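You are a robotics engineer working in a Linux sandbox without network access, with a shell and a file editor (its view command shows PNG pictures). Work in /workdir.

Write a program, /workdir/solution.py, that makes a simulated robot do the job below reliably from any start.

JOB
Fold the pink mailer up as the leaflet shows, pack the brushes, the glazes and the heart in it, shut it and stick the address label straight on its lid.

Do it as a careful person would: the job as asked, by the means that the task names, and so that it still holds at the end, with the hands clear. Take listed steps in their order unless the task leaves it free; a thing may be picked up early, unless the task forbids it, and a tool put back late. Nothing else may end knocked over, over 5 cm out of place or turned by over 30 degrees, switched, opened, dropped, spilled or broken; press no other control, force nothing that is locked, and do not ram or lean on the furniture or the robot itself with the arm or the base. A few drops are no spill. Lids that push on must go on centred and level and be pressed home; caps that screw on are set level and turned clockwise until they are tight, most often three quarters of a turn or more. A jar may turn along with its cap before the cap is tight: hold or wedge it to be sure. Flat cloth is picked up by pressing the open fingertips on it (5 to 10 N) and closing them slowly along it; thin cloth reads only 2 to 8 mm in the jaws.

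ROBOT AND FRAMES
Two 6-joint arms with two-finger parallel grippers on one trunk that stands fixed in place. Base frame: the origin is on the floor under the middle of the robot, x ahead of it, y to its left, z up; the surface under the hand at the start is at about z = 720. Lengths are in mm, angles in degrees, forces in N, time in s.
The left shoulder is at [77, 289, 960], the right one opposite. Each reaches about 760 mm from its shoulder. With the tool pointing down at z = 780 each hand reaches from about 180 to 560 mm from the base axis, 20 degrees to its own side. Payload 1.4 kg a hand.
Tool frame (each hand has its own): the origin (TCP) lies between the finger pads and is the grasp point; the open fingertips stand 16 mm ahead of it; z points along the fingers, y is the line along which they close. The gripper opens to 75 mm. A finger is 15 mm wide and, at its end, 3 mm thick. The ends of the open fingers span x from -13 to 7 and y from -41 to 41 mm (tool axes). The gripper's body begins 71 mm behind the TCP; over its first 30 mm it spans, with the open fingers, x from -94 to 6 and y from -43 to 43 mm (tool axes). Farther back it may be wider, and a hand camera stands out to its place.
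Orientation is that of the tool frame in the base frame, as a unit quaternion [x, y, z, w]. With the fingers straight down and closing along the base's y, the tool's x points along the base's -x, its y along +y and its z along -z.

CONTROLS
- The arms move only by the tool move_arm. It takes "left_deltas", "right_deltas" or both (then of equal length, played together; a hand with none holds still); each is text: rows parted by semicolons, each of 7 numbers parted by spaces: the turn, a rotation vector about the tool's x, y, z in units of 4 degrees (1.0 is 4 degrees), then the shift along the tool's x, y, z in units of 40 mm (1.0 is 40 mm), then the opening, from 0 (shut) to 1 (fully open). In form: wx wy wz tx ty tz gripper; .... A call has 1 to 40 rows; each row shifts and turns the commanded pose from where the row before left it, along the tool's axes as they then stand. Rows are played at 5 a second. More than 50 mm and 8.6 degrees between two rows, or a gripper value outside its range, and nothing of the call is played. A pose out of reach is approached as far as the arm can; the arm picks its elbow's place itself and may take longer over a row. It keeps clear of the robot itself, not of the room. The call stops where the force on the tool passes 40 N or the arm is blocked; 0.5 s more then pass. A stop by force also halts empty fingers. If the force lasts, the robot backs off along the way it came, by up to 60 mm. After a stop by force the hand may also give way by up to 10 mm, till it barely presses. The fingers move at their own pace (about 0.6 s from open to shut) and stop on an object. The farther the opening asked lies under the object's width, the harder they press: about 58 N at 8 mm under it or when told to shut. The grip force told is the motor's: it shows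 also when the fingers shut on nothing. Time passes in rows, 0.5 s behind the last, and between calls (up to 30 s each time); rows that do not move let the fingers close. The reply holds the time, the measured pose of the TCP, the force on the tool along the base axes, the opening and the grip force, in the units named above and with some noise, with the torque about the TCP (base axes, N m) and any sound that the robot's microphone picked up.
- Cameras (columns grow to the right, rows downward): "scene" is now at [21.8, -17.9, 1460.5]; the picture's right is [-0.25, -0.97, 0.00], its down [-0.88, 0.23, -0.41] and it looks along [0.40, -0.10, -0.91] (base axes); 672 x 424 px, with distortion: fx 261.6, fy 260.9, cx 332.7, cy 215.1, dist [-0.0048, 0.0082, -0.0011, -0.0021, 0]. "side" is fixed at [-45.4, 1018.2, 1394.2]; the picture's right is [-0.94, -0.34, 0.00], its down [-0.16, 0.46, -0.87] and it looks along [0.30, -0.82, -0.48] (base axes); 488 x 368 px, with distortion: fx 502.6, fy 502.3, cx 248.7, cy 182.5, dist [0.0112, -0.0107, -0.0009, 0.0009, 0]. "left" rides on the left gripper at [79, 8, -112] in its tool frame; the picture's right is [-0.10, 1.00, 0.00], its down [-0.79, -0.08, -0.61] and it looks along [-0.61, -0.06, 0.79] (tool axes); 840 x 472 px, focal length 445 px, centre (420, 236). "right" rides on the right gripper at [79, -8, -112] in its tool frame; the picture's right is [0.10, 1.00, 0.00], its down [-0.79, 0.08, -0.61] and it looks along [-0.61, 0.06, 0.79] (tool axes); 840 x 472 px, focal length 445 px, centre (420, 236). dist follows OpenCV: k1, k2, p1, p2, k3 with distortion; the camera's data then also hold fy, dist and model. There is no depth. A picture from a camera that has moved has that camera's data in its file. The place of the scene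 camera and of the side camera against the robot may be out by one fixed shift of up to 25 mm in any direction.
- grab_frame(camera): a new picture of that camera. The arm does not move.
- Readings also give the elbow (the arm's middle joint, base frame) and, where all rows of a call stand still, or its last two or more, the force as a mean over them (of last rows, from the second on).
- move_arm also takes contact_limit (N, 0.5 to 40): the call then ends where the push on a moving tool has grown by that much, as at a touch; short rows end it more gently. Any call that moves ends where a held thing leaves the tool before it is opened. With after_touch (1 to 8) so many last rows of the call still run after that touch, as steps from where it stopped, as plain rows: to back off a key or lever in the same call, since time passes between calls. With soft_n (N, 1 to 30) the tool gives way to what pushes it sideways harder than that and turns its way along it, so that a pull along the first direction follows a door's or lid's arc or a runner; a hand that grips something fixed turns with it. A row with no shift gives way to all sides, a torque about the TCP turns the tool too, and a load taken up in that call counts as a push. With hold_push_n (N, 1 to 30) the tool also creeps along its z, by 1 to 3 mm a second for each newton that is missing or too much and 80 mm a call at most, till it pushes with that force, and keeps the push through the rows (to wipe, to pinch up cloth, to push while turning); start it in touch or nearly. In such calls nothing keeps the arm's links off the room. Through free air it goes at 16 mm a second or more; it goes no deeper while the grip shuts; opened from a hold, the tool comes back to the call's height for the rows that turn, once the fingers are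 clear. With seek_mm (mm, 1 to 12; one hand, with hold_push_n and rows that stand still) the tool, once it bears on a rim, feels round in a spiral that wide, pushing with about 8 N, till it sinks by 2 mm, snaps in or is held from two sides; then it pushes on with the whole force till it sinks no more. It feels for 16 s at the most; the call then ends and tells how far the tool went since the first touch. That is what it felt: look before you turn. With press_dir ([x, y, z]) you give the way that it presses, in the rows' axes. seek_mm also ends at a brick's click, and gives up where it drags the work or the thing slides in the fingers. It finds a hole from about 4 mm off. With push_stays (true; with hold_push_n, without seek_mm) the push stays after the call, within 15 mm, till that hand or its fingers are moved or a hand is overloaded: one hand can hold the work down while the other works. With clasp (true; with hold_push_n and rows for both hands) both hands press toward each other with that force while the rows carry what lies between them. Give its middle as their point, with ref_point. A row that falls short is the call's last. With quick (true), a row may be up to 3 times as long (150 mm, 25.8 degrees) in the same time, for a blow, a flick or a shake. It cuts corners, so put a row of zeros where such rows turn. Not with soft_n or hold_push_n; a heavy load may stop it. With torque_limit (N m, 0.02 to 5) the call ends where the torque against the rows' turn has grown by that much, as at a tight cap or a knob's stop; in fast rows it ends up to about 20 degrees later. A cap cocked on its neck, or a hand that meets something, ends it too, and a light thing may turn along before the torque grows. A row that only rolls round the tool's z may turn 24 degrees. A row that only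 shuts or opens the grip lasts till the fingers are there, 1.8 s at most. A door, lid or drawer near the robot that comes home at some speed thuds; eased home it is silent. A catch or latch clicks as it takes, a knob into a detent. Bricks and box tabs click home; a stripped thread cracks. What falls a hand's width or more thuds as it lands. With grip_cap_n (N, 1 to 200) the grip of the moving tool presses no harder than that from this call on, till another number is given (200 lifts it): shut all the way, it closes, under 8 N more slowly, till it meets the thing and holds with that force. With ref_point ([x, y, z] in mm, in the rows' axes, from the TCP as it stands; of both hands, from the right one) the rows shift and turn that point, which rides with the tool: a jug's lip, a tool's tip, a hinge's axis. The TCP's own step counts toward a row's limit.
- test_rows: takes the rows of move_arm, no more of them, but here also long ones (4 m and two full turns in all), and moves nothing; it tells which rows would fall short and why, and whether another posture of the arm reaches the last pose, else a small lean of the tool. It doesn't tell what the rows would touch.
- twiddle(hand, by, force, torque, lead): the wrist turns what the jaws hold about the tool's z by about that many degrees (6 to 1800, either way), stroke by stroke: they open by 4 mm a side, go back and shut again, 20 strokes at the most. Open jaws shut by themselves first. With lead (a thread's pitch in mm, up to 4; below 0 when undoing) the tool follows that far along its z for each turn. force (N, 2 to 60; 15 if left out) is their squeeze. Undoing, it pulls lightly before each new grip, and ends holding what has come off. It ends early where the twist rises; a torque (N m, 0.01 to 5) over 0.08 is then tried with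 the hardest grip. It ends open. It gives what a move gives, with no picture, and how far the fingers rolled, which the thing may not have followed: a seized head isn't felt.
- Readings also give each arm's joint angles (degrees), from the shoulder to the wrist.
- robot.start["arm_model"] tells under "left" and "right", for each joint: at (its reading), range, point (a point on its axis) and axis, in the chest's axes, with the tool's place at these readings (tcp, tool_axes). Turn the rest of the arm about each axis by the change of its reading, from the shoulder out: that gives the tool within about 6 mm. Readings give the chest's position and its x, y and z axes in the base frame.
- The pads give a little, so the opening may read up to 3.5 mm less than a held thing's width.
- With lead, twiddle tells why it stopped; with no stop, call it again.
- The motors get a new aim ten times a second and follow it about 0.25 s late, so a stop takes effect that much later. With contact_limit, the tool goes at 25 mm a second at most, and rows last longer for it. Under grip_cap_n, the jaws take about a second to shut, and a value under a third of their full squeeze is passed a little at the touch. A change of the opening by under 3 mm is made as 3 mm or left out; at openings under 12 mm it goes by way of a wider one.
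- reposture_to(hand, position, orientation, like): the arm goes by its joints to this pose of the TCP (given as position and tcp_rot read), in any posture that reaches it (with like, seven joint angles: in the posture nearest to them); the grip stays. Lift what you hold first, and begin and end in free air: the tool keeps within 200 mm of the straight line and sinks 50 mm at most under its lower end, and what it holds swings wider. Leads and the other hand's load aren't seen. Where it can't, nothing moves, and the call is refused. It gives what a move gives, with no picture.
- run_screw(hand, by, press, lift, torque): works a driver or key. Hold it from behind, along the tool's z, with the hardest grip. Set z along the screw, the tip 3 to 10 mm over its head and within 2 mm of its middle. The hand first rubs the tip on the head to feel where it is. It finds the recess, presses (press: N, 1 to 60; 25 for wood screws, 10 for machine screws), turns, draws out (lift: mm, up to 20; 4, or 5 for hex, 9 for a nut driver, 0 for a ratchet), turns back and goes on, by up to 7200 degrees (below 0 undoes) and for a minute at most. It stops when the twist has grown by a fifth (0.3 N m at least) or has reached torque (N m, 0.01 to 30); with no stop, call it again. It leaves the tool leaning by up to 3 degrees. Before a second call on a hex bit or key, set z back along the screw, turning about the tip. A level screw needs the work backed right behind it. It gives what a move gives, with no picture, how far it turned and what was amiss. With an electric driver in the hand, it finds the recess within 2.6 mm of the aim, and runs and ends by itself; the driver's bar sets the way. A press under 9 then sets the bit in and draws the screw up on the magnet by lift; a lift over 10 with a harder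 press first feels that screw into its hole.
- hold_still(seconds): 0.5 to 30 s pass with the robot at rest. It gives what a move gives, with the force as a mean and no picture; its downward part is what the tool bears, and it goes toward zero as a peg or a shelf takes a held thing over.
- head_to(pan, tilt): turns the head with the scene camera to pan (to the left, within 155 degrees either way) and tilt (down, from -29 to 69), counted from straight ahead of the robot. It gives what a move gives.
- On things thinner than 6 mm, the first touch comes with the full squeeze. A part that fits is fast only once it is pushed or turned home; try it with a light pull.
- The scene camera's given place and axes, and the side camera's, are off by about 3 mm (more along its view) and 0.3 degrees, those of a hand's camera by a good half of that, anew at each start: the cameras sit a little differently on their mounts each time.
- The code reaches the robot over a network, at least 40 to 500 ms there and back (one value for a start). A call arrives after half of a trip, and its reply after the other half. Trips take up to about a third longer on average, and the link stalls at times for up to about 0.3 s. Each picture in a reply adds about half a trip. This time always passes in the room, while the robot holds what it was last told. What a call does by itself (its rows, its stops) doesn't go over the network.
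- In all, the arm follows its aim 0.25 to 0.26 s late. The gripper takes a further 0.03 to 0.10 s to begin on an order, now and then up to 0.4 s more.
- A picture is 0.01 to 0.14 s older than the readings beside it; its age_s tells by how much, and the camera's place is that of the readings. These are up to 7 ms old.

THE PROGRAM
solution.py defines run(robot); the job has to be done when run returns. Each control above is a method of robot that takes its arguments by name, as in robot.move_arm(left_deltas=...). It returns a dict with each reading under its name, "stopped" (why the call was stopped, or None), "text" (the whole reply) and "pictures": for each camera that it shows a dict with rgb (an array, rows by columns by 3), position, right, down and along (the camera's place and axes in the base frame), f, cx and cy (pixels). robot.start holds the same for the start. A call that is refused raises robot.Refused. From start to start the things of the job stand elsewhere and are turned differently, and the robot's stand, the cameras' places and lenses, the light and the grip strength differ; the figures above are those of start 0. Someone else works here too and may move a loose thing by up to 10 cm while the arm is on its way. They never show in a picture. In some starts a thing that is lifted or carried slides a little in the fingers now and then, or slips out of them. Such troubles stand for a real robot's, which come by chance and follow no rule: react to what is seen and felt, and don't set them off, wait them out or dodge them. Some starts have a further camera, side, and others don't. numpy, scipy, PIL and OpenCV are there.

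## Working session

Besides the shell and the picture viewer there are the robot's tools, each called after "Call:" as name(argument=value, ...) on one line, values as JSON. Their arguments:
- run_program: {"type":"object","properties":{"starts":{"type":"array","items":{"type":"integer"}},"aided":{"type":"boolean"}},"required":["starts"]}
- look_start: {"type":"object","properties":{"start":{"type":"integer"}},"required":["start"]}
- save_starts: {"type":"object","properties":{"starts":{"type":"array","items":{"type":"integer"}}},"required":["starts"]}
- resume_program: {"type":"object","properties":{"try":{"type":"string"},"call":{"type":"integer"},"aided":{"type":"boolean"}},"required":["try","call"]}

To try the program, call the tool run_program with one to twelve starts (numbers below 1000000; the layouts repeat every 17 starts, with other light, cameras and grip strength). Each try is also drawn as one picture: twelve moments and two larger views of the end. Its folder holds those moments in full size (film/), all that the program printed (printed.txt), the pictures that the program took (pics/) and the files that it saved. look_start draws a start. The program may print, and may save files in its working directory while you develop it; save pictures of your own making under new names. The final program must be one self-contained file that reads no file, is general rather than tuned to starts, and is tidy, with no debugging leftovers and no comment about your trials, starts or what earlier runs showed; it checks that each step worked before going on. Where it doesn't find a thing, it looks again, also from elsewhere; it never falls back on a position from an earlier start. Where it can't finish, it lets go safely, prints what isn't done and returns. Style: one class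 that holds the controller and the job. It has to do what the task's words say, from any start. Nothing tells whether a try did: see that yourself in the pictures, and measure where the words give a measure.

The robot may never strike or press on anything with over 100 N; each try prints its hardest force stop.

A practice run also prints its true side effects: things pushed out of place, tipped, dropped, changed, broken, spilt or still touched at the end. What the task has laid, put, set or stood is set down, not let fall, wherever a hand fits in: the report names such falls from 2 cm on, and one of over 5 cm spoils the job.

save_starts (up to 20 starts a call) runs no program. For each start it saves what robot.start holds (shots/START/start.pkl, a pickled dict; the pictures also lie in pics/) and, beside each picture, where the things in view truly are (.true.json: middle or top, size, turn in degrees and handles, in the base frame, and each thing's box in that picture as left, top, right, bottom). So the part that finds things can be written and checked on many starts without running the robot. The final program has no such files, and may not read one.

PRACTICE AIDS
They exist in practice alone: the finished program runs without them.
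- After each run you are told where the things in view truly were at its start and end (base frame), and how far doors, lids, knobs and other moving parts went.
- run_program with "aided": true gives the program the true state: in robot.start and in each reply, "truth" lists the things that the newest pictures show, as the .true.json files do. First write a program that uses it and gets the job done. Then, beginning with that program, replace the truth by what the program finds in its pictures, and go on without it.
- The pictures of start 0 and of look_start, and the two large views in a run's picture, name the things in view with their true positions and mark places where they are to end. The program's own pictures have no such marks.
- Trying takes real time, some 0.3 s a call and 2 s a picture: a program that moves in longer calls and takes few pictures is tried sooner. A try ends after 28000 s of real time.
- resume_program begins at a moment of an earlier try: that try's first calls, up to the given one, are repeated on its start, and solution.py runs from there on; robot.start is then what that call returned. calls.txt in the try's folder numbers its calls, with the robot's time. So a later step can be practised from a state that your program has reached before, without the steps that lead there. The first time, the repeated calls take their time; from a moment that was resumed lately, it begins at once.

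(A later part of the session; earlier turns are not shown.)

```bash
cd /workdir; cat dev/c5_fold.py
```

```text
    # ------------------------------------------------------------ folding

    def crease(self, name, folds=None):
        """The true frame of a crease, as it is fixed in the parent panel."""
        return self.box() @ panel_poses({**self.angles(), **(folds or {})})[PANELS[name][0]] @ crease_frame(name)

    @staticmethod
    def straddle(grip, inset, roll, opening):
        """The pose with one fingertip on the card, `inset` inside a crease, and the other one out over the panel."""
        R = ry(grip.lean) @ DOWN @ rz(180 * (grip.flip > 0))
        lowest = min(apply(pose(R=R), [(7, 0, TIP), (-4, 0, TIP)]), key=lambda p: p[2])
        foot = [grip.along, -inset, CARD / 2 + 2.5 * np.sin(np.radians(roll))]
        return grip.frame @ pose(foot, rx(roll)) @ pose(np.array([0, opening / 2, 0]) - lowest, R)

    def pry_grip(self, hand, name):
        """Where along a crease, and how tilted, a hand can pry a panel up."""
        corners = apply(inverse(crease_frame(name)), [(*p, 0) for p in PANELS[name][3]])
        width = corners[:, 1].max()
        edge = corners[corners[:, 1] > width - 0.5, 0]
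        ends = (edge.min() + 12, edge.max() - 12)
        if name == 'front':
            ends = (25, ends[1]) if hand == 'left' else (ends[0], -25)
        frame = self.crease(name)

        def grip(along, lean, flip, roll):
            return SimpleNamespace(hand=hand, name=name, frame=frame, width=width,
                                   along=along, lean=lean, flip=flip, roll=roll)

        def plan(*values):
            g = grip(*values)
            poses = [self.straddle(g, 5, roll, 75) for roll in (0, g.roll / 2, g.roll)]
            return [pose([0, 0, 65]) @ poses[0], *poses]

        def merit(along, *_):
            return (apply(frame, [along, width + 8, 0])[0] - self.edge) / 8

        own = [name] + [child for child in CREASES if PANELS[child][0] == name]
        ranges = [(ends[0], np.mean(ends), ends[1]), (-40, 0, 40), (-1, 0, 1),
                  {'front': (38, 44, 44), 'inner': (32, 38, 40), 'ear': (32, 44, 44)}[name.split()[-1]]]
        stages = [dict(opening=75, touch='all', ignore=own, force=force) for force in (0, 26, 0, 26)]
        return grip(*self.choose(hand, plan, ranges, stages, merit))

    def finger(self, grip, which):
        """Where the pinning (1) or the working (-1) fingertip is, in the frame of the crease."""
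        y = which * (1 if grip.flip > 0 else -1) * self.arms[grip.hand].opening / 2
        return apply(inverse(grip.frame) @ self.tool(grip.hand), [1.5, y, TIP])

    def rock(self, grip, inset, rolls, gap, load=1.0, lift=0.0, **options):
        """Rolls the hand about the pinning fingertip. `load` is how far toward that finger the push bears."""
        self.arms[grip.hand].bearing = np.array([1.5, (1 if grip.flip > 0 else -1) * gap / 2 * load, TIP])
        path = [pose([0, 0, lift]) @ self.straddle(grip, inset, roll, gap) for roll in np.linspace(*rolls, 5)[1:]]
        self.move(grip.hand, *path, **options)

    def land(self, grip, inset, roll, gap):
        """Sets the pinning fingertip down lightly."""
        T = self.straddle(grip, inset, roll, gap)
        self.move(grip.hand, pose([0, 0, 5]) @ T, opening=gap, step=8, grip_cap_n=200)
        self.settle(grip.hand, tries=2)
        self.move(grip.hand, T, step=3)
        self.rock(grip, inset, (roll, roll), gap, 0, push=[0, 0, -4])

    def tip_up(self, grip, roll):
        """Rolls the hand, so that the working finger takes the edge along by friction. Returns whether it did."""
        arm = self.arms[grip.hand]
        gap, inset = arm.opening, -self.finger(grip, 1)[1]
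        for further, pace in ((2, 0.35), (22, 2), (grip.roll, 4)):
            self.rock(grip, inset, (roll, further), gap, swing=pace)
            roll, held = further, arm.opening > 25 and (arm.squeeze > 2 or arm.opening > gap - 3)
            self.say('rolled', grip.hand)
            if not held:
                break
            self.bent(grip.name, roll)
        else:
            self.take(self.robot.hold_still(seconds=1.5))
        self.rock(grip, inset, (roll, roll), 75, opening=75, push=[0, 0, 0], firm=False)
        self.rock(grip, inset, (roll, 2), 75, lift=7)
        self.say('back', grip.hand)
        return held

    def pry(self, grip):
        """Lifts a panel that lies flat; the working finger feels its way to the edge first."""
        gap = grip.width + (3 if 'inner' in grip.name else 9)
        inset = gap - grip.width - 5
        self.land(grip, inset, -2.5, gap)
        self.rock(grip, inset + 9, (-2.5, -2.5), gap, 0, push=-2.5 * grip.frame[:3, 1] - [0, 0, 4])
        self.rock(grip, -self.finger(grip, 1)[1], (-2.5, -2.5), gap, 0.4, push=grip.frame[:3, :3] @ [0, -7, -25])
        self.move(grip.hand, opening=0, grip_cap_n=13)
        self.say('shut', grip.hand)
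        grip.frame = grip.frame @ pose([0, self.finger(grip, -1)[1] - grip.width, 0])
        return self.tip_up(grip, -2.5)

    def heave(self, grip):
        """Closes the jaws on a slanting panel. Returns True if it slides up; if it sticks, it is tipped up further."""
        arm = self.arms[grip.hand]
        self.land(grip, 8, 0, 75)
        self.rock(grip, 8, (0, 0), 75, push=[0, 0, -16])
        self.rock(grip, 8, (0, 0), 54, opening=44, ramp=True, step=2, grip_cap_n=10)
        self.move(grip.hand)
        self.say('heave', grip.hand)
        if arm.opening > 50:
            self.rock(grip, -self.finger(grip, 1)[1], (0, 0), arm.opening, opening=0, grip_cap_n=8)
            self.tip_up(grip, 0)
            return False
        self.rock(grip, 8, (0, 4), 10, opening=10, ramp=True, step=2, grip_cap_n=20)
        self.take(self.robot.hold_still(seconds=2))
        self.say('upright', grip.hand)
        self.rock(grip, 8, (4, 2), 75, opening=75, ramp=True, step=4, firm=False)
        self.rock(grip, 8, (2, 2), 75, lift=7, push=[0, 0, 0])
        return True

    def start_fold(self, grip, steep=False):
        """Breaks a crease with one hand, so that the panel stands off the table, a little or steeply."""
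        hand, arm, angle = grip.hand, self.arms[grip.hand], self.angles()[grip.name]
        self.approach(hand, [pose([0, 0, 65]) @ self.straddle(grip, 5, 0, 75)], 75)
        grip.frame = self.crease(grip.name)
        if angle < 9:
            angle = 16 if any(self.pry(grip) for _ in range(3)) else 4
        if steep and angle > 9:
            angle = 48 if any(self.heave(grip) for _ in range(4)) else 25
        arm.bearing = FINGERTIP
        self.move(hand, pose([0, 0, 60]) @ arm.goal, step=10, grip_cap_n=200)
        self.loosen(4, 1.5)
        self.expect({grip.name: angle}, 4)
        self.say('pried', hand)
        if angle < 9:
            raise Failed(f'the {grip.name} does not come off the table')

    def lift_inner_wall(self, hand):
        grip = self.pry_grip(hand, hand + ' inner')
        yield
        self.start_fold(grip)
        self.rest(hand)

    def raise_front(self, hand):
        grip = self.pry_grip(hand, 'front')
        yield
        self.start_fold(grip, steep=True)
        self.rest(hand)
        self.watch('front')

    def overfold_front(self, hand):
        """Takes the front wall deep between the jaws and bends it inward as far as it goes."""
        frame = self.crease('front')

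        def plan(along, lean, flip):
            T = self.standing(ry(lean) @ DOWN @ rz(180 * (flip > 0)), np.array([along, 0, 9]))
            aside = pose([0, 33, 0]) @ T
            rocking = [frame @ pose(R=rx(angle)) @ T for angle in (0, 24, 49, 24, -10)]
            return [frame @ pose([0, 0, 60]) @ aside, frame @ aside, *rocking]

        stages = [dict(opening=75)] + [dict(opening=75, touch='card')]
        stages += [dict(opening=CARD, touch='card', folds={'front': 90 + a}, ignore=['front']) for a in (0, 24, 49, 24, -10)]
        path = plan(*self.choose(hand, plan, [(-65, -30 * SIDE[hand], 65), (-40, 0, 40), (-1, 0, 1)], stages))
        yield
        path = self.approach(hand, path, 75)
        self.move(hand, path[1], step=8)
        self.settle(hand, tries=2)
        self.move(hand, path[2], opening=8, ramp=True, step=3)
        self.move(hand, opening=0)
        self.say('pinched', hand)
        if not 0.6 < self.arms[hand].opening < 6:
            raise Failed('the fingers missed the front wall')
        self.arms[hand].bearing = np.array([1.5, 0, -55])
        self.move(hand, *path[3:5], push=[0, 0, -11], swing=3)
        for _ in range(3):
            self.take(self.robot.hold_still(seconds=30))
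        self.say('over', hand)
        self.move(hand, *path[5:], push=[0, 0, 0])
        self.arms[hand].bearing = FINGERTIP
        self.move(hand, opening=30, firm=False)
        self.move(hand, pose([0, 0, 70]) @ path[-1], step=10, firm=False)
        self.expect({'front': 77}, 4)
        self.rest(hand)
        self.watch('front')

    def floor_hold(self, hand, states, avoid, span, force=14, opening=60):
        """Plans how open fingers press the floor down, clear of the panels in these states and of the other hand."""
        def plan(x, y, heading, lean):
            T = self.standing(rz(heading) @ tilted(lean, 0, 0), apply(self.box(), [x, y, CARD]))
            return [pose([0, 0, 30]) @ T] + [T] * len(states)

        s = SIDE[hand]
        ranges = [np.sort(np.multiply(span, s)), (-35, 0, 35), (-150, 50 * s, 150), (-45, 10, 55)]
        stages = [dict(opening=opening, folds=states[0])] + [dict(opening=opening, touch='all', folds=s) for s in states]
        stages[1]['force'] = force
        path = plan(*self.choose(hand, plan, ranges, stages, avoid=avoid))
        return SimpleNamespace(hand=hand, pose=path[1], opening=opening, force=force)

    def wall_hold(self, hand, states, avoid):
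        """Plans how shut fingertips hold the tray down on top of a side wall, out of the lid's way."""
        s = SIDE[hand]

        def plan(along, lean):
            T = self.box() @ pose([s * 95, along, 65.5], ry(s * lean) @ rz(90) @ DOWN) @ pose([-1.5, s * 1.5, -TIP])
            return [pose([0, 0, 30]) @ T] + [T] * len(states)

        stages = [dict(opening=0, touch='card')]
        stages += [dict(opening=0, touch='card', folds=state, ignore=WALL[hand]) for state in states]
        path = plan(*self.choose(hand, plan, [(-35, -10, 20), (28, 42, 58)], stages, avoid=avoid))
        return SimpleNamespace(hand=hand, pose=path[1], opening=0, force=11)

    def hold(self, holder, height=30):
        T, = self.shifted([holder.pose])
        self.go(holder.hand, pose([0, 0, height]) @ T, holder.opening)
        if holder.opening == 0:
            self.move(holder.hand, pose([0, 0, 4]) @ T, step=8)
            self.settle(holder.hand)
        self.move(holder.hand, T, step=6)
        self.move(holder.hand, push=[0, 0, -holder.force])
        self.say('holds', holder.hand)

    @staticmethod
    def standing(R, point):
        """The pose in which the lowest corner of the fingertips is on a point."""
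        return pose(point - min(apply(pose(R=R), [(7, 0, TIP), (-4, 0, TIP)]), key=lambda p: p[2]), R)

    def let_go(self, hand):
        self.move(hand, push=[0, 0, 0])
        self.move(hand, pose([0, 0, 30]) @ self.arms[hand].goal, step=10)
        self.rest(hand)

    def contact(self, name, state, stretch, depth=16, upper=False):
        """Where a panel can be pushed: under a stretch of its edge, with the fingertips up to `depth` from it."""
        frame = self.box() @ panel_poses({**self.angles(), **state})[name]
        R = frame[:3, :3] @ crease_frame(name)[:3, :3]
        return SimpleNamespace(name=name, state=state, depth=depth, out=R[:, 1], way=R[:, 2] * (-1 if upper else 1),
                               ends=apply(frame, [(*p, CARD * upper) for p in stretch]))

    @staticmethod
    def touching(contact, share, R):
        """The pose in which the shut fingers, turned by R, touch a panel at a contact."""
        p = (SHUT_TIP - [1.5, 0, TIP]) @ R.T
        out, high = p @ contact.out, p @ contact.way
        edge = [1 - share, share] @ contact.ends
        lag = 14 if contact.way[2] < 0.5 else np.clip(edge[2] - TABLE - 6, 3, 14)
        depth = out[high > lag].min(initial=contact.depth)
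        tip = edge - depth * contact.out - high[out <= depth + 1e-6].max(initial=0) * contact.way
        return pose(tip - R @ [1.5, 0, TIP] - np.clip(10 - depth, 0, 5) * contact.out, R)

    @staticmethod
    def steepness(contact, R):
        """The angle at which the side of the shut fingers, turned by R, runs under the edge of a panel."""
        p = (SHUT_TIP - [1.5, 0, TIP]) @ R.T
        return np.degrees(np.arctan2((p @ contact.out)[p @ contact.way > 14].min(initial=99), 14))

    def push_path(self, hand, contacts, liked, lean):
        """The shut fingers push through these contacts and then give way again.

        `liked` are their first and last tilts. They must `lean` under a low panel, or its edge would lock on them.
        """
        angles = [contact.state[contact.name] for contact in contacts]
        parts = np.interp(angles, (55, angles[-1]), (0, 1))

        def turns(twist, more, *tilts):
            return [tilted(*[1 - part, part] @ np.reshape(tilts, (2, 2)), twist + part * more) for part in parts]

        def plan(share, *values):
            poses = [self.touching(contact, share, R) for contact, R in zip(contacts, turns(*values))]
            near = pose(7 * contacts[0].out - contacts[0].way) @ poses[0]
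            off = pose(-30 * contacts[-1].way) @ poses[-1]
            return [near @ pose([0, 0, -35]), near, *poses, off, off @ pose([0, 0, -35])]

        def merit(_, *values):
            return min([1 + (self.steepness(contact, R) - min(angle + lean, 50 + lean)) / 18
                        for contact, R, angle in zip(contacts, turns(*values), angles) if angle < 100], default=1)

        ranges = [(0, 0.5, 1), (-200, 30 * SIDE[hand], 200), (-90, 0, 90)]
        ranges += [(-65, v, 65) for x, y in liked for v in self.box()[:2, :2] @ [x, y]]
        stages = [dict(opening=0, touch='card', folds=c.state, ignore=[c.name])
                  for c in (*contacts[:1] * 2, *contacts, *contacts[-1:] * 2)]
        return plan(*self.choose(hand, plan, ranges, stages, merit))

    def fold_back_ear(self, hand):
        """Pries a back ear up, and pushes it far over while the other hand holds the floor down."""
        s, name = SIDE[hand], hand + ' back ear'
        begun, stretch = self.angles()[name], [(s * 150, 76), (s * 150, 94)]
        grip = self.pry_grip(hand, name) if begun < 9 else None
        states = [{name: angle} for angle in (max(begun, 18), *[a for a in (35, 60, 90, 120, 145, 168) if a > begun + 8])]
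        path = self.push_path(hand, [self.contact(name, state, stretch) for state in states], [(-35 * s, 0), (0, 0)], 12)
        holder = self.floor_hold(OTHER[hand], states[::2], self.occupied(hand, path, 0), (-20, 50, 70), 20)
        yield
        if grip:
            self.start_fold(grip)
        path = self.approach(hand, path, 0)
< truncated lines 286-351 >
...d(hand, path, PINCH)
        if name == 'flap':
            holder = self.wall_hold(OTHER[hand], states[::3], avoid)
        else:
            holder = self.floor_hold(OTHER[hand], states[::2], avoid, (0, 90, 160))
        yield
        path = self.approach(hand, path, PINCH)
        self.hold(holder)
        self.unfinished.add(name)
        self.pinch(hand, name, path)
        for state, T in zip(states[1:], path[3:]):
            self.move(hand, T, step=8, swing=6, firm=name in self.unfinished)
            self.bent(name, state[name])
            self.say('swing %d' % state[name], hand)
            if state[name] == max(other[name] for other in states):
                self.take(self.robot.hold_still(seconds=4 if name == 'flap' else 25))
                self.unfinished.discard(name)
        self.unpinch(hand)
        self.expect(rests, 5)
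        self.rest(hand)
        self.let_go(holder.hand)
        self.watch(name)

    def fold_front_ear(self, hand):
        name, front = hand + ' front ear', self.angles()['front']
        angles = [a for a in (35, 70, 100, 130) if a > self.angles()[name] - 25]
        return self.swing(hand, name, [{name: a, 'front': max(front, 86)} for a in (*angles, 162, 125, 94)], {name: 94})

    def handles(self):
        """The hands, and the standing panels, by which the mailer can be dragged."""
        folds = self.angles()
        if self.carrier:
            return [] if self.arms[self.carrier].retreat else [(self.carrier, None)]
        if max(folds['left outer'], folds['right outer']) > 80:
            return [(hand, 'front') for hand in HANDS if folds['lid'] < 30]
        pairs = ('right', 'right'), ('left', 'left'), ('right', 'left'), ('left', 'right')
        return [(hand, side + ' back ear') for hand, side in pairs if folds[side + ' back ear'] > 70]

    def drag(self, way, hand, name):
        """Slides the mailer along a way by a standing panel or, without one, by what the hand holds already."""
        arm, boxes = self.arms[hand], [self.box(place) for place in way]
        if name:
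            path = self.pinch_path(hand, name, [{'box': box} for box in boxes])
        else:
            path = [box @ inverse(boxes[0]) @ arm.goal for box in boxes[:1] * 2 + boxes]
            self.choose(hand, lambda _: path[3:], [(0, 0, 0)], [dict(opening=CARD, ignore=PANELS)] * 3)
        yield
        push = arm.push
        if name:
            path = self.approach(hand, path, PINCH)
            self.pinch(hand, name, path)
        self.move(hand, push=[0, 0, 0])
        self.move(hand, *path[3:], step=10, swing=3)
        self.settle(hand)
        self.x[BOX] += way[-1] - way[0]
        self.say('dragged', hand)
        if name:
            self.unpinch(hand)
            self.rest(hand)
        else:
            self.move(hand, push=push)
        self.loosen(4, 2)
        self.watch()

    def raise_back(self, hand, peak=88, rest=None):
        """Raises the back wall by one of its ears, lets it back to where it would rest, and keeps hold of that ear.

        At the most the wall goes a little short of upright, so that a side wall can pass in front of the lid's wing.
        """
        name, begun = hand + ' back ear', self.angles()['back']
        states = [{'back': angle, name: 92, 'front': max(self.angles()['front'], 83)}
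                  for angle in (*np.linspace(begun, peak, 5), rest or peak + 5)]
        path = self.pinch_path(hand, name, states, last_slack=0.6)
        holder = self.floor_hold(OTHER[hand], [{}, {'back': 45}, {'back': 90}],
                                 self.occupied(hand, path + [self.arms[hand].goal], PINCH), (110, 150, 165), 10)
        yield self.occupied(hand, path[6:7], CARD)
        pinned, self.carrier = self.carrier, None
        if pinned:
            self.hold(holder)
            self.unpinch(hand)
            self.expect({'back': 26, name: 93}, 4)
        elif begun > 15:
            self.hold(holder, 75)       # the lid's weight may have tipped the floor up
            self.loosen(10, 4)
            self.refit(self.shot('scene'), ['back'])
        path = self.approach(hand, path, PINCH)
        if not pinned and begun <= 15:
            self.hold(holder)
        self.pinch(hand, name, path)
        self.bent('back', 45)
        self.move(hand, *path[3:7], push=[0, 0, -2], step=6)
        self.say('raised', hand)
        if rest:
            self.move(hand, path[5], path[7], step=6)
        self.expect({'back': rest or peak - 4, name: 92}, 3)
        self.carrier, self.arms[hand].retreat = hand, [] if rest else path[6:2:-1]
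        self.let_go(holder.hand)
        self.watch('back')

    def astride(self, hand, along, height, lean, flip=-1):
        """The pose with one finger on each side of a rolled side wall, leaning toward the front."""
        s = SIDE[hand]
        R = ry(s * lean) @ DOWN @ rz(180 * (s * flip < 0))
        return self.crease(hand + ' outer') @ pose([-s * along, -3.5, height], R) @ pose([-1.5, 0, -TIP])

    def roll_plan(self, hand, avoid):
        """One finger curls a side wall over its ears; the other one then backs the outer wall.

        A wall that is curled already is stood up by the backing finger. Returns poses, openings and pushes.
        """
        outer, top, inner = WALL[hand][:3]
        frame, s, begun = self.crease(outer), SIDE[hand], [self.angles()[name] for name in (outer, top, inner)]
        curl, curled = np.maximum(CURL[:, :3], begun), sum(begun) > 115
        if curled:
            curl[:5, 0] = np.linspace(begun[0] - 4, 85, 5)
        states = [{outer: a, top: b, inner: c, 'back': 86} for a, b, c in curl]
        contacts = [self.contact(inner, state, [(229.3 * s, 50 * s), (229.3 * s, -50 * s)]) for state in states]
        spots = [apply(inverse(frame), c.ends.mean(0) - (61 - reach) * c.out) for c, reach in zip(contacts, CURL[:, 3])]
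        pushes = [c.way * across - c.out * along for c, (across, along) in zip(contacts, CURL[:, 5:])]
        pushes[0] = frame[:3, :3] @ [0, -1.5, -1.5]
        if curled:
            pushes[:5] = [-frame[:3, 1]] * 5

        def layout(first_along, lean, last_lean, roll, most):
            for k, (_, y, z) in enumerate(spots):
                wall = CARD / 2 + 38 / np.tan(np.radians(max(curl[k][0], 1)))
                tilt = min(most, np.degrees(np.arctan2(max(z - 42, 0), wall - y)))
                gap = min(75, (wall - y) / np.cos(np.radians(tilt)))
                if k < 5:
                    tilt = tilt if curled else np.interp(k, (0, 3), (roll, most))
                    gap = 72 if curled else gap if k == 4 else CURL[k, 4]
                R = rx(-tilt) @ ry(s * np.interp(k, (0, 5), (lean, last_lean))) @ DOWN @ rz(180 * (s > 0))
                along, across = -s * np.interp(k, (0, 4), (first_along, 26)), rx(-tilt)[:, 1] * gap
                tip = pose([along, y, z], R) @ pose([-1.5, 0, -TIP])
                if curled and k < 5:
                    tip = pose(rx(curl[k][0]) @ [along, 40, -CARD / 2] - across, R) @ pose([-1.5, 0, -TIP])
                elif k < 3:
                    tip = inverse(frame) @ self.touching(contacts[k], 0.5 + along / 100, frame[:3, :3] @ R)
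                yield frame @ pose(across / 2) @ tip, gap

        def plan(*values):
            poses = [T for T, _ in layout(*values)]
            if not curled:
                poses[0] = pose([0, 0, TABLE - apply(poses[0], SHUT_TIP)[:, 2].min()]) @ poses[0]
            near = pose(frame[:3, :3] @ ([0, 8, 0] if curled else [0, 17, 3])) @ poses[0]
            return [near @ pose([0, 0, -35]), near, *poses, self.astride(hand, 28, 10, 47)]

        gaps = np.where(curled & (np.arange(9) < 5), 72, CURL[:, 4])
        stages = [dict(opening=gaps[k], touch='card' if k else 'all', folds=states[k], ignore=WALL[hand])
                  for k in (0, 0, *range(9))]
        stages.append(dict(opening=13, touch='card', folds=states[-1], ignore=[*WALL[hand], 'front']))
        ranges = [(-10, 20, 30), (-30, 10, 45), (15, 38, 48), (15, 45, 52), (50, 58, 62)]
        values = self.choose(hand, plan, ranges, stages, avoid=avoid)
        return plan(*values), [gap for _, gap in layout(*values)], pushes, states

    def roll(self, hand):
        """Rolls a side wall over its ears till its tabs click; the other hand holds the back wall up or the floor down."""
        other, first = OTHER[hand], len(self.unrolled()) == 2
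        raising = self.raise_back(other) if first and not self.arms[other].retreat else iter([None])
        planned, gaps, pushes, states = self.roll_plan(hand, next(raising))
        holder = not first and self.floor_hold(other, states[::6], self.occupied(hand, planned, 50), (20, 50, 70), 16, 30)
        yield
        next(raising, None)
        path, self.clicks = self.approach(hand, planned, gaps[0]), 0
        if holder:
            self.hold(holder)
        self.move(hand, path[1], step=6)
        self.settle(hand, tries=2)
        self.move(hand, pose([0, 0, -3]) @ path[1], push=pushes[0] * [0, 0, 1])
        if pushes[0][2] < -1:       # the fingertip has felt the table, and would stick to it
            path[2], pushes[0] = pose([0, 0, np.clip(self.miss(hand)[2], -1.5, 5) + 2]) @ path[2], pushes[0] * [1, 1, 0]
            self.move(hand, pose([0, 0, 2]) @ path[1], push=[0, 0, 0])
        for k, (gap, push) in enumerate(zip(gaps, pushes)):
            self.move(hand, path[2 + k], opening=gap * (k < 8), ramp=True, push=push, step=7, firm=False)
            self.say('roll %d' % k, hand)
            if k < 5 and np.linalg.norm(self.miss(hand)) > 20:
                break
            if k == 3:
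                self.expect({name: states[k][name] for name in WALL[hand][:3]}, 10)
                if self.refit(self.shot('scene'), []):
                    path = self.shifted(planned)
                self.say('refit')
            if first and k == 6:
                crease = self.crease('back')
                self.move(other, crease @ pose(R=rx(8)) @ inverse(crease) @ self.arms[other].goal, step=3)
                self.say('upright', other)
        self.take(self.robot.hold_still(seconds=0.5))
        self.say('squeezed', hand)
        if 4 < self.arms[hand].opening < 22:
            self.seat(hand)
        if not self.clicks:
            self.expect({hand + ' outer': 45, hand + ' top': 40, hand + ' inner': 65}, 10)
            raise Failed(f'the tabs of the {hand} wall do not click')
        self.seated.add(hand)
        self.expect({name: 90 for name in WALL[hand]}, 1.5)
        self.expect({'front': 87, 'back': 87}, 1.5)
        self.arms[other].retreat = []
        self.withdraw(hand)
        if holder:
            self.let_go(other)
        self.recover()

    def withdraw(self, hand):
        """Takes a hand off whatever it holds or presses, and away. What it carries is put back first."""
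        arm = self.arms[hand]
        if arm.retreat:
            self.move(hand, *arm.retreat, push=[0, 0, 0], step=6, firm=False)
            self.expect({'back': 40}, 5)
        if len(arm.cargo) and arm.opening > 15:
            with suppress(Failed):
                self.go(hand, arm.source)
            depth = apply(arm.goal, [0, 0, TIP])[2] - TABLE
            self.move(hand, pose([0, 0, -depth]) @ arm.goal, step=5, firm=False, contact_limit=8)
        self.move(hand, opening=min(75, arm.opening + 22), push=[0, 0, 0], firm=False, grip_cap_n=200)
        arm.bearing, arm.cargo, arm.retreat = FINGERTIP, NO_CARGO, []
        self.carrier = None if self.carrier == hand else self.carrier
        ways = [pose([0, 0, up]) @ arm.goal @ pose([0, 0, -back])
                for back, up in ((0, 0), (55, 0), (45, 30), (20, 55), (0, 70), (90, 0), (70, 50), (30, 90), (0, 120))]
        q, margin = self.true_joints(hand, np.array(ways))
        room = np.minimum(self.clearance(hand, q, arm.grip * 75), margin / 3)
        self.move(hand, ways[np.minimum(room, 1.5).argmax()], step=10, firm=False)
        self.rest(hand)

    def slide_down(self, hand):
        """Works the fingers down over a rolled wall, till the body of the hand lies on its ridge.

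        While the tabs drag on the floor the wall is a wedge. It is not forced, but squeezed narrower where the fingers stop.
        """
        arm = self.arms[hand]
        if arm.opening > 12.5:      # the tabs have met the floor too early: the working finger drags the inner wall up
            shear = about(apply(arm.goal, [1.5, 0, TIP]), turn(-20 * self.crease(hand + ' outer')[:3, 0]))
            self.move(hand, shear @ arm.goal, push=[0, 0, 0], swing=3, firm=False)
            self.say('sheared', hand)
        height = 24
        for _ in range(5):
            self.move(hand, opening=max(arm.opening + 8, 18), push=[0, 0, 0], firm=False)
            self.move(hand, self.astride(hand, 26, height, 46), push=[0, 0, -4], step=4, swing=2, firm=False)
            self.say('mid', hand)
            if height > 10 and self.miss(hand)[2] < 3:
                height = 10
                self.move(hand, self.astride(hand, 28, height, 47), step=3, firm=False)
                self.say('deep', hand)
            reached = height + self.miss(hand)[2]
            if reached < 19:
                break
            self.move(hand, self.astride(hand, 26, reached, 46), push=[0, 0, 0], step=5, firm=False)
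            self.move(hand, opening=0, firm=False)
            self.say('narrowed', hand)
            height = max(reached - 13, 10)

    def seat(self, hand):
        """Presses the ridge of a rolled wall with the body of the hand, till the tabs click.

        The tops of the ears lock under the ridge by friction, so the hand works them down by swaying from side to side.
        """
        arm, after = self.arms[hand], 5
        self.slide_down(hand)
        self.move(hand, opening=0, firm=False)
        self.say('narrowed', hand)
        self.move(hand, opening=15, firm=False)
        arm.bearing = np.array([6, 0, -55.0])
        self.move(hand, push=[0, 0, -14], firm=False)
        self.say('pressed', hand)
        for stroke in range(40):
            if self.carrier and stroke in (16, 32) and self.clicks < 2:     # the back ears may need to sink freely
                self.move(self.carrier, opening=8 * (stroke == 16), firm=False)
            if stroke % 8 == 0 and self.clicks < 2:
                down = arm.push[2] - np.clip(22 + stroke / 5 - arm.force[2], -5, 7)
                self.move(hand, opening=13, push=[0, 0, down], firm=False)
                self.move(hand, opening=0, grip_cap_n=200, firm=False)
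                self.say('knead', hand)
            sway = self.box()[:3, 0] * 10 * (-1) ** stroke
            self.move(hand, push=sway + [0, 0, min(arm.push[2], -10)], grip_cap_n=10, firm=False)
            self.say('sway', hand)
            after -= self.clicks > 1
            if after == 0:
                break
        self.move(hand, opening=13, push=arm.push * [0, 0, 1], grip_cap_n=200, firm=False)
        self.say('seated', hand)
```

```bash
cd /workdir; sed -n 284,353p dev/c5_fold.py
```

```text
            self.start_fold(grip)
        path = self.approach(hand, path, 0)
        self.hold(holder)
        self.move(hand, path[1], step=6)
        self.settle(hand, tries=1)
        self.say('near', hand)
        for state, T in zip(states, path[2:-2]):
            contact = self.contact(name, state, stretch)
            slope = np.degrees(np.arcsin(np.clip(-T[:3, 2] @ contact.out, -1, 1)))
            bite = 4.0 * np.clip((70 - slope) / 30, 0, 1) * (state[name] < 70)
            self.move(hand, T, push=contact.way * spring(name, state[name]) / 45 - bite * contact.out, step=8)
            self.bent(name, state[name])
            self.say('push %d' % state[name], hand)
        self.move(hand, push=contact.way * 8)
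        self.take(self.robot.hold_still(seconds=2))
        self.say('pressed', hand)
        self.move(hand, *path[-2:], push=[0, 0, 0], step=8)
        self.expect({name: 97}, 4)
        self.rest(hand)
        self.let_go(holder.hand)
        self.watch(name)

    def pinch_path(self, hand, name, states, ignore=(), last_slack=0):
        """The poses in which the fingers come down over a panel, take it by its faces and lead it through these states."""
        frames = [state.get('box', self.box()) @ panel_poses({**self.angles(), **state})[name] for state in ({}, *states)]

        def plan(u, v, angle, flip, askew, tipped):
            pads = pose([u, v, CARD / 2], rz(angle) @ ry(90) @ rz(90 if flip > 0 else -90))
            tool = pose([2, 0, 10 - TIP])
            over = frames[0] @ pads @ nudge([0, 0, 0, tipped, 0, askew]) @ tool
            return [over @ pose([0, 0, -45]), over] + [frame @ pads @ tool for frame in frames[1:]]

        stages = [dict(opening=PINCH)] * 2 + [
            dict(opening=CARD, touch='card', folds=state, ignore=[name, *ignore]) for state in states]
        stages[-1]['slack'] = last_slack
        return plan(*self.choose(hand, plan, [*self.pads(hand, name), (-1, 0, 1), (-40, 0, 40), (-20, 0, 20)], stages))

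    @staticmethod
    def pads(hand, name):
        """The ranges of place and direction, in the flat blank, in which the fingers can take a panel."""
        s = SIDE.get(name.split()[0], SIDE[hand])
        across, along, heading = {
            'back ear': ((133, 136, 139), (88, 96, 103), np.multiply((-30, 15, 70), s) + 90 + 90 * s),
            'front ear': ((130, 136, 140), (-108, -104, -100), (40, 90, 140)),
            'front': ((25, 45, 55), (-114, -110, -106), (50, 90, 130)),
            'flap': ((-20, 35, 58), (276, 282, 286), (-125, -90, -55))}[name.split(maxsplit=1)[-1]]
        return np.sort(np.multiply(across, s)), along, np.sort(heading)

    def pinch(self, hand, name, path):
        """Takes a panel between the fingers, from the first pose of a path on."""
        self.move(hand, path[1], step=8)
        self.move(hand, path[2], opening=10, ramp=True, step=4, swing=6)
        self.settle(hand, tries=1)
        self.move(hand, opening=0)
        self.say('pinched', hand)
        if not 0.6 < self.arms[hand].opening < 6:
            raise Failed(f'the fingers missed the {name}')

    def unpinch(self, hand):
        self.move(hand, opening=24, push=[0, 0, 0], firm=False)
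        for way in (self.arms[hand].goal @ pose([0, 0, -45]), pose([0, 0, 45]) @ self.arms[hand].goal):
            with suppress(Failed):
                return self.move(hand, way, step=10, firm=False)

    def swing(self, hand, name, states, rests):
        """Bends a front ear or the flap far round by its faces, and back to about where it will rest."""
        path = self.pinch_path(hand, name, states, ['front'] * ('ear' in name))
        avoid = self.occupied(hand, path, PINCH)
        if name == 'flap':
            holder = self.wall_hold(OTHER[hand], states[::3], avoid)
```

```bash
cd /workdir; cat dev/c9_job.py
```

```text
    # ------------------------------------------------------------ the job

    def recover(self, *creases):
        """Takes both hands away and sees how the mailer and these creases stand."""
        for hand in sorted(HANDS, key=lambda hand: hand == self.carrier):
            try:
                self.withdraw(hand)
            except Failed:      # stopped on its way: it goes on from there
                self.withdraw(hand)
        self.loosen(10, 5)
        self.watch(*creases)

    def until_done(self, what, todo, make_step, wish, creases=(), tries=6):
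        """Repeats a step until `todo` no longer names any hands that it is left to."""
        for _ in range(tries):
            if not todo():
                break
            try:
                self.perform(make_step, todo(), wish)
            except Failed as trouble:
                self.note('TROUBLE', what, trouble, where(trouble))
                self.recover(*creases)
            self.say('STEP ' + what)
        if todo():
            raise Failed(what + ' did not work')
        self.mark(what.replace(' ', '_'))

    def bend(self, panel, least, make_step, wish, tries=6):
        """Repeats a step until a panel in the middle, or the two of its kind, stay bent by this much."""
        creases = {hand: panel if panel in PANELS else f'{hand} {panel}' for hand in HANDS}

        def todo():
            return [hand for hand, name in creases.items() if self.angles()[name] < least or name in self.unfinished]

        self.until_done(f'bending the {panel} by {least} degrees', todo, make_step, wish, sorted({*creases.values()}), tries)

    def unrolled(self):
        return [hand for hand in HANDS if hand not in self.seated]

    def recover_walls(self, sides, keep_up):
        """Sees how the side walls stand after a trouble. A hand that holds the back wall up may keep hold of it."""
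        walls, arm = [f'{side} {part}' for side in sides for part in ('outer', 'inner')], self.arms.get(self.carrier)
        if keep_up and arm and arm.retreat and 0.6 < arm.opening < 6:
            with suppress(Failed):
                self.withdraw(OTHER[self.carrier])
                self.move(self.carrier, arm.retreat[0], step=3)
                self.loosen(10, 5)
                self.watch(*walls)
                return
        x, P, raised = self.x.copy(), self.P.copy(), self.angles()['back'] > 15
        self.recover(*['back'] * (len(sides) == 2), *walls)
        if raised and self.angles()['back'] < 15:
            self.x, self.P = x, P       # the blank has tipped onto its lid
            self.expect({'back': 26}, 4)

    def fold_walls(self):
        """Rolls both side walls; one hand holds the mailer while the other one works."""
        for attempt in range(10):
            todo = self.unrolled()
            if not todo:
                break
            try:
                if len(todo) == 1:
                    self.perform(self.roll, todo, 'second wall')
                elif self.angles()['back'] < 20 and not self.carrier:
                    self.perform(lambda hand: self.raise_back(hand, 64, 30), HANDS, 'back')
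                else:
                    self.perform(self.roll, [OTHER[self.carrier]] if self.carrier else todo, 'first wall')
            except Failed as trouble:
                self.note('TROUBLE walls', trouble, where(trouble))
                self.recover_walls(todo, keep_up=attempt % 3 > 0)
            self.say('STEP roll')
            self.mark('wall%d' % len(self.unrolled()))
        if self.unrolled():
            raise Failed('rolling the side walls did not work')
        self.mark('tray')

    def fold(self):
        self.bend('back ear', 80, self.fold_back_ear, 'back ear')
        self.bend('front', 38, self.raise_front, 'front')
        self.bend('front', 66, self.overfold_front, 'overfold')
        self.bend('front ear', 80, self.fold_front_ear, 'front ear')
        self.bend('inner', 9, self.lift_inner_wall, 'side')
        self.fold_walls()
        self.fold_lid()

    def fold_lid(self):
        self.bend('wing', 80, self.fold_wing, 'lid')
        self.bend('flap', 68, self.fold_flap, 'lid')

    def hands_for(self, name):
        hand = 'left' if self.place_of(name)[1, 3] > -60 else 'right'
        return [hand, OTHER[hand]] if name in self.stowed else [hand]

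    def stow(self, name):
        """Brings a thing into the tray and into its row. After a trouble it is sought; after a fall it is set down anew."""
        self.leeway, self.fallen, lost = 0.0, False, False
        for _ in range(12):
            try:
                if lost:
                    self.find(self.hands_for(name)[0], name)
                fallen, self.fallen, lost = self.fallen, False, False
                if not fallen and self.lies_behind(name, GOODS[name].line - self.leeway):
                    break
                straight = self.lies_behind(name, -36) and abs(self.stowed[name][0, 0]) > 0.85
                step = self.nudge_back if straight and name != 'heart' and not fallen else self.pack
                self.rest(OTHER[self.hands_for(name)[0]])
                self.perform(lambda hand: step(hand, name), self.hands_for(name), 'lid')
            except Failed as trouble:
                self.note('TROUBLE', name, trouble, where(trouble))
                self.recover()
                lost = True
            self.say('STEP ' + name)
        if name not in self.stowed:
            raise Failed(f'packing the {name} did not work')
        self.mark('packed_' + name)

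    def fill(self):
        for name in GOODS:
            self.stow(name)
        self.rest(*HANDS)

    def shut(self):
        for _ in range(5):
            with suppress(Failed):
                if self.angles()['lid'] < 30:
                    self.fold_lid()
                self.bend('lid', 75, self.shut_lid, 'lid', tries=1)
                self.bend('lid', 85, self.press_lid, 'lid', tries=1)
                return
        if self.angles()['lid'] < 82:
            raise Failed('the lid does not stay shut')

    def label(self):
        self.until_done('laying the label', lambda: [] if self.label_laid else ['right'], self.stick_label, 'lid', tries=5)
        self.until_done('pressing the label on', lambda: [] if self.label_off else HANDS, self.press_label, 'lid', tries=2)
        if self.label_off[0] > 10 or self.label_off[1] > 5:
            raise Failed('the label is stuck %.0f mm and %.0f degrees off its place' % self.label_off)

    def work(self):
        steps = [('find the things', self.survey), ('fold the mailer', self.fold), ('pack the goods', self.fill),
                 ('shut the lid', self.shut), ('stick the label on', self.label)]
        try:
            while steps:
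                steps[0][1]()
                steps.pop(0)
        except (Failed, self.robot.Refused) as trouble:
            print(f'Stopped: {trouble}. Not done:', ', '.join(name for name, _ in steps))
            for hand in HANDS:
                with suppress(Failed, self.robot.Refused):
                    self.withdraw(hand)
        else:
            print('The mailer is folded, packed, shut and labelled.')


def run(robot):
    Packer(robot).work()
```

```bash
cd /workdir; cat dev/c3_move.py
```

```text
    # ------------------------------------------------------------ motion

    def resync(self, hand):
        """Takes the place where the arm stands as its aim."""
        arm = self.arms[hand]
        arm.command, arm.goal, arm.aim = arm.read, self.tool(hand), arm.q.copy()
        arm.trim, arm.drag, arm.push = np.zeros(6), np.zeros(6), np.zeros(3)

    def realign(self, hand):
        """In free air a hand stands where it is told to: if it does not, a stop has shifted the commanded pose."""
        arm = self.arms[hand]
        if np.linalg.norm(apply(self.chain(hand, arm.aim)[0], [0, 0, TIP]) - apply(arm.read, [0, 0, TIP])) > 9:
            self.note('realign', hand, self.miss(hand))
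            arm.command, arm.aim, arm.trim = self.chain(hand, arm.q + arm.drag * FRICTION)[0], arm.q, np.zeros(6)
            self.drive({hand: [self.joints_for(hand, arm.goal)[0]]}, pushes={hand: np.zeros(3)}, firm=False)

    def strain(self, hand, q, push, bearing=FINGERTIP):
        """By how many degrees the joints give when a point of the hand pushes with a force."""
        T, points, axes = self.chain(hand, q)
        levers = (T[..., :3, :3] @ bearing + T[..., :3, 3])[..., None, :] - points
        return np.degrees((np.cross(levers, push) * axes).sum(-1) / 1000 / STIFFNESS)

    def command_for(self, hand, q, push):
        """The pose to command so that the joints come to q and the fingertips push with a force."""
        arm = self.arms[hand]
        arm.drag = np.clip(arm.drag + (q - arm.aim) * 4, -1, 1)
        arm.aim, arm.push = q, push
        return self.chain(hand, q + arm.trim + arm.drag * FRICTION + self.strain(hand, q, push, arm.bearing))[0]

    def drive(self, aims, grips=None, pushes=None, ramp=False, **options):
        """Leads the arms through lists of joint angles; all begin and end together. Returns whether they got there."""
        for hand, arm in self.arms.items():
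            owed, arm.owed = arm.owed, np.zeros(3)
            if owed.any() and hand not in aims:     # a stop has taken the push off the hand that holds the work
                self.drive({hand: [arm.aim]}, pushes={hand: owed}, firm=False)
        pushes = {hand: (pushes or {}).get(hand, self.arms[hand].push) for hand in aims}
        count = max(max(len(qs), int(np.linalg.norm(pushes[hand] - self.arms[hand].push) / 3.5))
                    for hand, qs in aims.items())
        stations = {}
        for hand, qs in aims.items():
            arm, grip = self.arms[hand], (grips or {}).get(hand, self.arms[hand].grip)
            qs = np.array([arm.aim, *qs])
            qs = np.array([np.interp(np.linspace(0, 1, count + 1), np.linspace(0, 1, len(qs)), q) for q in qs.T]).T
            stations[hand] = [
                SimpleNamespace(command=self.command_for(hand, q, push) if k else arm.command,
                                aim=q, push=push, grip=opening)
                for k, (q, push, opening) in enumerate(zip(qs, np.linspace(arm.push, pushes[hand], count + 1),
                                                           np.linspace(arm.grip if ramp else grip, grip, count + 1)))]
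            arm.grip = grip
        rows = {hand: stations[hand][:1] for hand in aims}
        for k in range(count):
            parts = max(len(between(way[k].command, way[k + 1].command, 45, 8)) for way in stations.values())
            for hand, way in stations.items():
                commands = [blend(way[k].command, way[k + 1].command, share) for share in np.arange(1, parts + 1) / parts]
                rows[hand] += [SimpleNamespace(**{**vars(way[k + 1]), 'command': command}) for command in commands]
        return all(self.send({hand: way[k:k + 41] for hand, way in rows.items()}, **options)
                   for k in range(0, len(rows[next(iter(aims))]) - 1, 40))

    def send(self, ways, firm=True, **options):
        """Plays one call. A stop makes the measured poses the commanded ones; a row that falls short is the call's last."""
        deltas = {}
        for hand, way in ways.items():
            steps = [(inverse(a.command) @ b.command, b.grip) for a, b in zip(way, way[1:])]
            deltas[hand + '_deltas'] = '; '.join(
                ' '.join(f'{v:.5f}' for v in (*rotvec(D[:3, :3]) / 4, *D[:3, 3] / 40, grip)) for D, grip in steps)
        self.take(self.robot.move_arm(**deltas, **options))
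        text, stopped = self.reply['text'], self.reply['stopped']
        self.apart = min(self.apart + 12 * ('the other arm' in text), 66)
        self.aloof = min(self.aloof + 6 * ("the robot's body" in text), 35)
        short, there = re.search(r'(left|right) hand out of reach.*?row (\d+).*?short by ([\d.]+) mm', text), not stopped
        for hand, arm in self.arms.items():
            way = ways.get(hand)
            arm.command = way[-1].command if way else arm.command
            if way and len(arm.cargo) and 'left the tool' in text:
                arm.cargo, self.fallen = NO_CARGO, True
            if stopped:
                arm.owed = arm.owed if way else arm.push
                self.resync(hand)
            elif short and way:
                a, b = way[int(short[2]) - 1:][:2]
                lacking = float(short[3]) * (hand == short[1]) / max(np.linalg.norm(difference(b.command, a.command)[:3]), 1)
                arm.command, arm.push = blend(b.command, a.command, min(lacking, 1.2)), a.push
                if np.abs(arm.aim - a.aim).max() > 2.5:
                    arm.aim, arm.goal, there = a.aim, self.offset(hand, a.aim) @ self.chain(hand, a.aim)[0], False
        if firm and not there and 'left the tool' not in text:
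            raise Failed('an arm was stopped: ' + str(stopped or 'out of reach'))
        return there

    def play(self, paths, grips=None, pushes=None, step=15.0, swing=4.0, **options):
        """Leads hands straight from pose to pose."""
        aims = {}
        for hand, path in paths.items():
            goals = [self.arms[hand].goal]
            for T in path:
                goals += between(goals[-1], T, step, swing)
            aims[hand], margins = zip(*[self.joints_for(hand, T) for T in goals[1:]])
            if min(margins) < -6:
                raise Failed(f'the {hand} arm cannot reach {goals[-1][:3, 3].round()}')
            aims[hand] = np.clip(aims[hand], *(self.arms[hand].limits + [1.5, -1.5]).T)
        for hand, path in paths.items():
            self.arms[hand].goal = path[-1]
        return self.drive(aims, grips, pushes, **options)

    def move(self, hand, *path, opening=None, push=None, **options):
        """Moves one hand. Where card that springs out of the jaws cuts the move short, it is taken up again."""
        arm = self.arms[hand]
        path, push = path or [arm.goal], np.array(arm.push if push is None else push, float)
        for _ in range(4):
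            if self.play({hand: path}, None if opening is None else {hand: opening / 75}, {hand: push}, **options):
                return True
            if 'left the tool' not in self.reply['text']:
                break
            path = path[-1:]
        return False

    def miss(self, hand):
        """How far the fingertips are from their goal, in the mailer's axes."""
        return self.box()[:3, :3].T @ (apply(self.tool(hand), [0, 0, TIP]) - apply(self.arms[hand].goal, [0, 0, TIP]))

    def settle(self, *hands, within=1.0, tries=3):
        """Takes out what friction, sag and light loads leave between the hands and their goals."""
        for _ in range(tries):
            aims = {}
            for hand in hands:
                arm = self.arms[hand]
                if np.linalg.norm(self.miss(hand)) > within:
                    arm.aim = self.joints_for(hand, arm.goal)[0]
                    short = arm.aim - arm.q
                    turned = (np.abs(short) > 0.12) & (short * arm.drag < 0)
                    arm.trim = np.clip(arm.trim + np.where(turned, 0, short), -2.5, 2.5)
                    arm.drag = np.where(turned, np.sign(short), arm.drag)
                    aims[hand] = [arm.aim]
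            if not aims:
                return
            self.drive(aims)
```

```bash
cd /workdir; ls runs | tail -50 | tr '\n' ' '; echo; grep -n "wing\|held" runs/095_start99/log.txt | cut -c1-260 | head -50
```

```text
090_start85 090_start86 090_start87 090_start88 090_start89 090_start90 090_start91 090_start92 091_start88 091_start89 091_start91 092_start91 093_start91 094_start91 095_start100 095_start101 095_start105 095_start106 095_start108 095_start93 095_start94 095_start95 095_start96 095_start97 095_start98 095_start99 096_start105 097_start105 098_start110 098_start111 098_start112 098_start113 098_start114 098_start115 098_start116 098_start117 098_start118 098_start119 098_start120 098_start121 099_start122 099_start123 099_start124 099_start125 099_start126 099_start139 099_start140 099_start141 099_start142 099_start143 
115:#188 t543 swing 70 l miss[ 0.4 -0.5 -1.5] F[-2 -5 -1] o2 | lfe70
116:#189 t544 swing 100 l miss[ 0.5  0.1 -1.8] F[ 1  2 -1] o2 | lfe100
117:#190 t546 swing 130 l miss[ 0.6 -0.1 -2.7] F[1 2 1] o2 | box[375, -150, 721] y-112 t0 lfe129
118:#191 t548 swing 162 l miss[ 0.6  0.2 -2.7] F[4 3 0] o2 | F84 lfe160
119:#193 t575 swing 125 l miss[ 1.9 -0.4 -2.3] F[ 1  1 -1] o2 | box[375, -150, 722] y-112 t0 F85 lfe125
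120:#194 t577 swing 94 l miss[ 0.5  0.4 -2.5] F[ 1  2 -1] o2 | lfe94
129:#211 t620 swing 70 r miss[ 0.1 -0.8 -0.3] F[ 1 -1  0] o2 | box[376, -151, 722] y-112 t0 rfe69
130:#212 t622 swing 100 r miss[ 1.1 -0.6 -1.1] F[ 0 -2 -1] o2 | F84 rfe99
131:#213 t624 swing 130 r miss[ 2.  -0.1 -1. ] F[-1  0  0] o2 | rfe128
132:#214 t626 swing 162 r miss[ 3.   1.6 -1.5] F[-4  1  0] o2 | box[376, -152, 722] y-112 t0 rfe159
133:#216 t653 swing 125 r miss[ 2.2  1.2 -1. ] F[ 1 -2 -1] o2 | box[377, -152, 722] y-111 t0 rfe124
134:#217 t655 swing 94 r miss[ 1.4  1.3 -0.7] F[-1  2  0] o2 | rfe93
367:#512 t1253 wing 0 l miss[-1.4 -0.5 -2. ] F[-1  3  0] o20 | 
368:#513 t1255 wing 10 l miss[-1.2  3.2 -0.3] F[0 4 0] o30 | B90 lw5
369:#514 t1256 wing 35 l miss[-6.2  9.6 -0.3] F[-2  6 -2] o45 | B91 lw17
370:#515 t1257 wing 60 l miss[-5.4  7.1  1. ] F[-2  4 -3] o54 | lw42
371:#516 t1259 wing 90 l miss[-7.1  7.2  1.9] F[-4  4 -1] o51 | lw67
372:#517 t1260 wing 112 l miss[-15.7  15.    4.2] F[-8  2  1] o42 | L7 lw49
373:#518 t1261 wing 132 l miss[-19.2  15.9   3.1] F[-8 -2  1] o30 | box[409, -75, 721] y-98 t0 L6 lw34
374:#520 t1263 wing 155 l miss[-10.9  12.6   1.3] F[-9  5  0] o17 | box[413, -83, 721] y-103 t0 L3 lw33
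375:#521 t1272 held l miss[-10.5  12.8   0.8] F[-9  4  0] o17 | 
379:  gauge left wing expected 50 likely [36. 68.] range 238
381:#531 t1292 STEP bending the wing by 80 degrees | box[404, -80, 721] y-97 t0 F89 B90 lfe89 lbe89 rfe89 rbe89 lo89 lt86 li93 ro89 rt91 ri87 lw33 | off [-3.3 -1.1 -1. ] lw+16 
385:#538 t1317 wing 0 l miss[-0.5 -1.1 -2. ] F[ 0  1 -1] o20 | box[405, -80, 721] y-97 t0
386:#539 t1319 wing 10 l miss[ 0.2 -1.6 -0.4] F[ 0  2 -1] o31 | 
387:#540 t1320 wing 35 l miss[-2.   2.   1.6] F[1 0 0] o45 | lw41
388:#541 t1321 wing 60 l miss[0.2 1.6 1.2] F[-2  3 -1] o55 | lw61
389:#542 t1323 wing 90 l miss[-2.2  1.5  1.8] F[-2  2  0] o52 | lw85
390:#543 t1324 wing 112 l miss[-0.4 -1.2  4.2] F[-3 -5  1] o42 | B89 lw116
391:#544 t1325 wing 132 l miss[-0.3 -1.9  5.1] F[-2 -3  1] o31 | L-3 lw133
392:#546 t1328 wing 155 l miss[1.5 0.3 5.3] F[-1 -2  0] o18 | L-2 lw156
393:#547 t1336 held l miss[2.  0.2 5.1] F[-1 -2  1] o18 | 
395:  gauge left wing expected 94 likely [ 88. 108.] range 409
397:#556 t1356 STEP bending the wing by 80 degrees | box[405, -80, 721] y-97 t0 F89 B89 lfe89 lbe89 rfe89 rbe89 lo89 lt86 li93 ro89 rt91 ri87 lw92 | off [-3.9 -2.  -0.2] lfe-4 lbe-4 
401:#564 t1384 wing 0 r miss[-0.3 -1.3 -2. ] F[ 0 -1 -1] o20 | 
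402:#565 t1386 wing 10 r miss[-1.9  0.  -5.3] F[0 3 0] o30 | B91 rw8
403:#566 t1387 wing 35 r miss[ 2.3  8.  -4.1] F[ 1  4 -1] o45 | rw27
404:#567 t1388 wing 60 r miss[ 1.4  1.2 -4.2] F[ 3  3 -1] o55 | rw57
405:#568 t1390 wing 90 r miss[ 1.1 -3.  -4.7] F[ 3  1 -1] o52 | rw89
406:#569 t1391 wing 112 r miss[-0.7 -6.3 -5.2] F[ 2  0 -1] o42 | B90 rw115
407:#570 t1392 wing 132 r miss[-0.7 -6.7 -5.1] F[ 2  1 -1] o30 | rw134
408:#572 t1394 wing 155 r miss[ 0.2  1.2 -1.6] F[2 0 0] o17 | B89 L-3 rw155
409:#573 t1403 held r miss[-0.1  1.2 -1.8] F[ 1 -3  0] o17 | 
411:  gauge right wing expected 91 likely [ 88. 108.] range 421
413:#583 t1425 STEP bending the wing by 80 degrees | box[405, -80, 721] y-97 t0 F89 B89 lfe89 lbe89 rfe89 rbe89 lo89 lt86 li93 ro89 rt91 ri87 lw92 rw92 | off [-3.5 -1.6 -0.1] lfe-4 lbe-4 
414:MARK bending_the_wing_by_80_degrees call 583 time 1425 cpu 149
419:#595 t1453 swing 50 l miss[ -1.5 -10.1   2. ] F[0 0 2] o3 | box[408, -80, 722] y-99 t0 B87 L-4 T36
420:#596 t1455 swing 75 l miss[ 0.3 -6.5  7.4] F[-1 -2  3] o3 | box[409, -80, 722] y-99 t0 B84 L-17 T62
421:#597 t1456 swing 100 l miss[ 1.3 -1.5 10.3] F[-1 -1  3] o3 | L-34 T90
422:#598 t1458 swing 122 l miss[ 2.   0.2 13.8] F[-1 -2  3] o3 | box[409, -80, 721] y-99 t0 L-46 T112
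```

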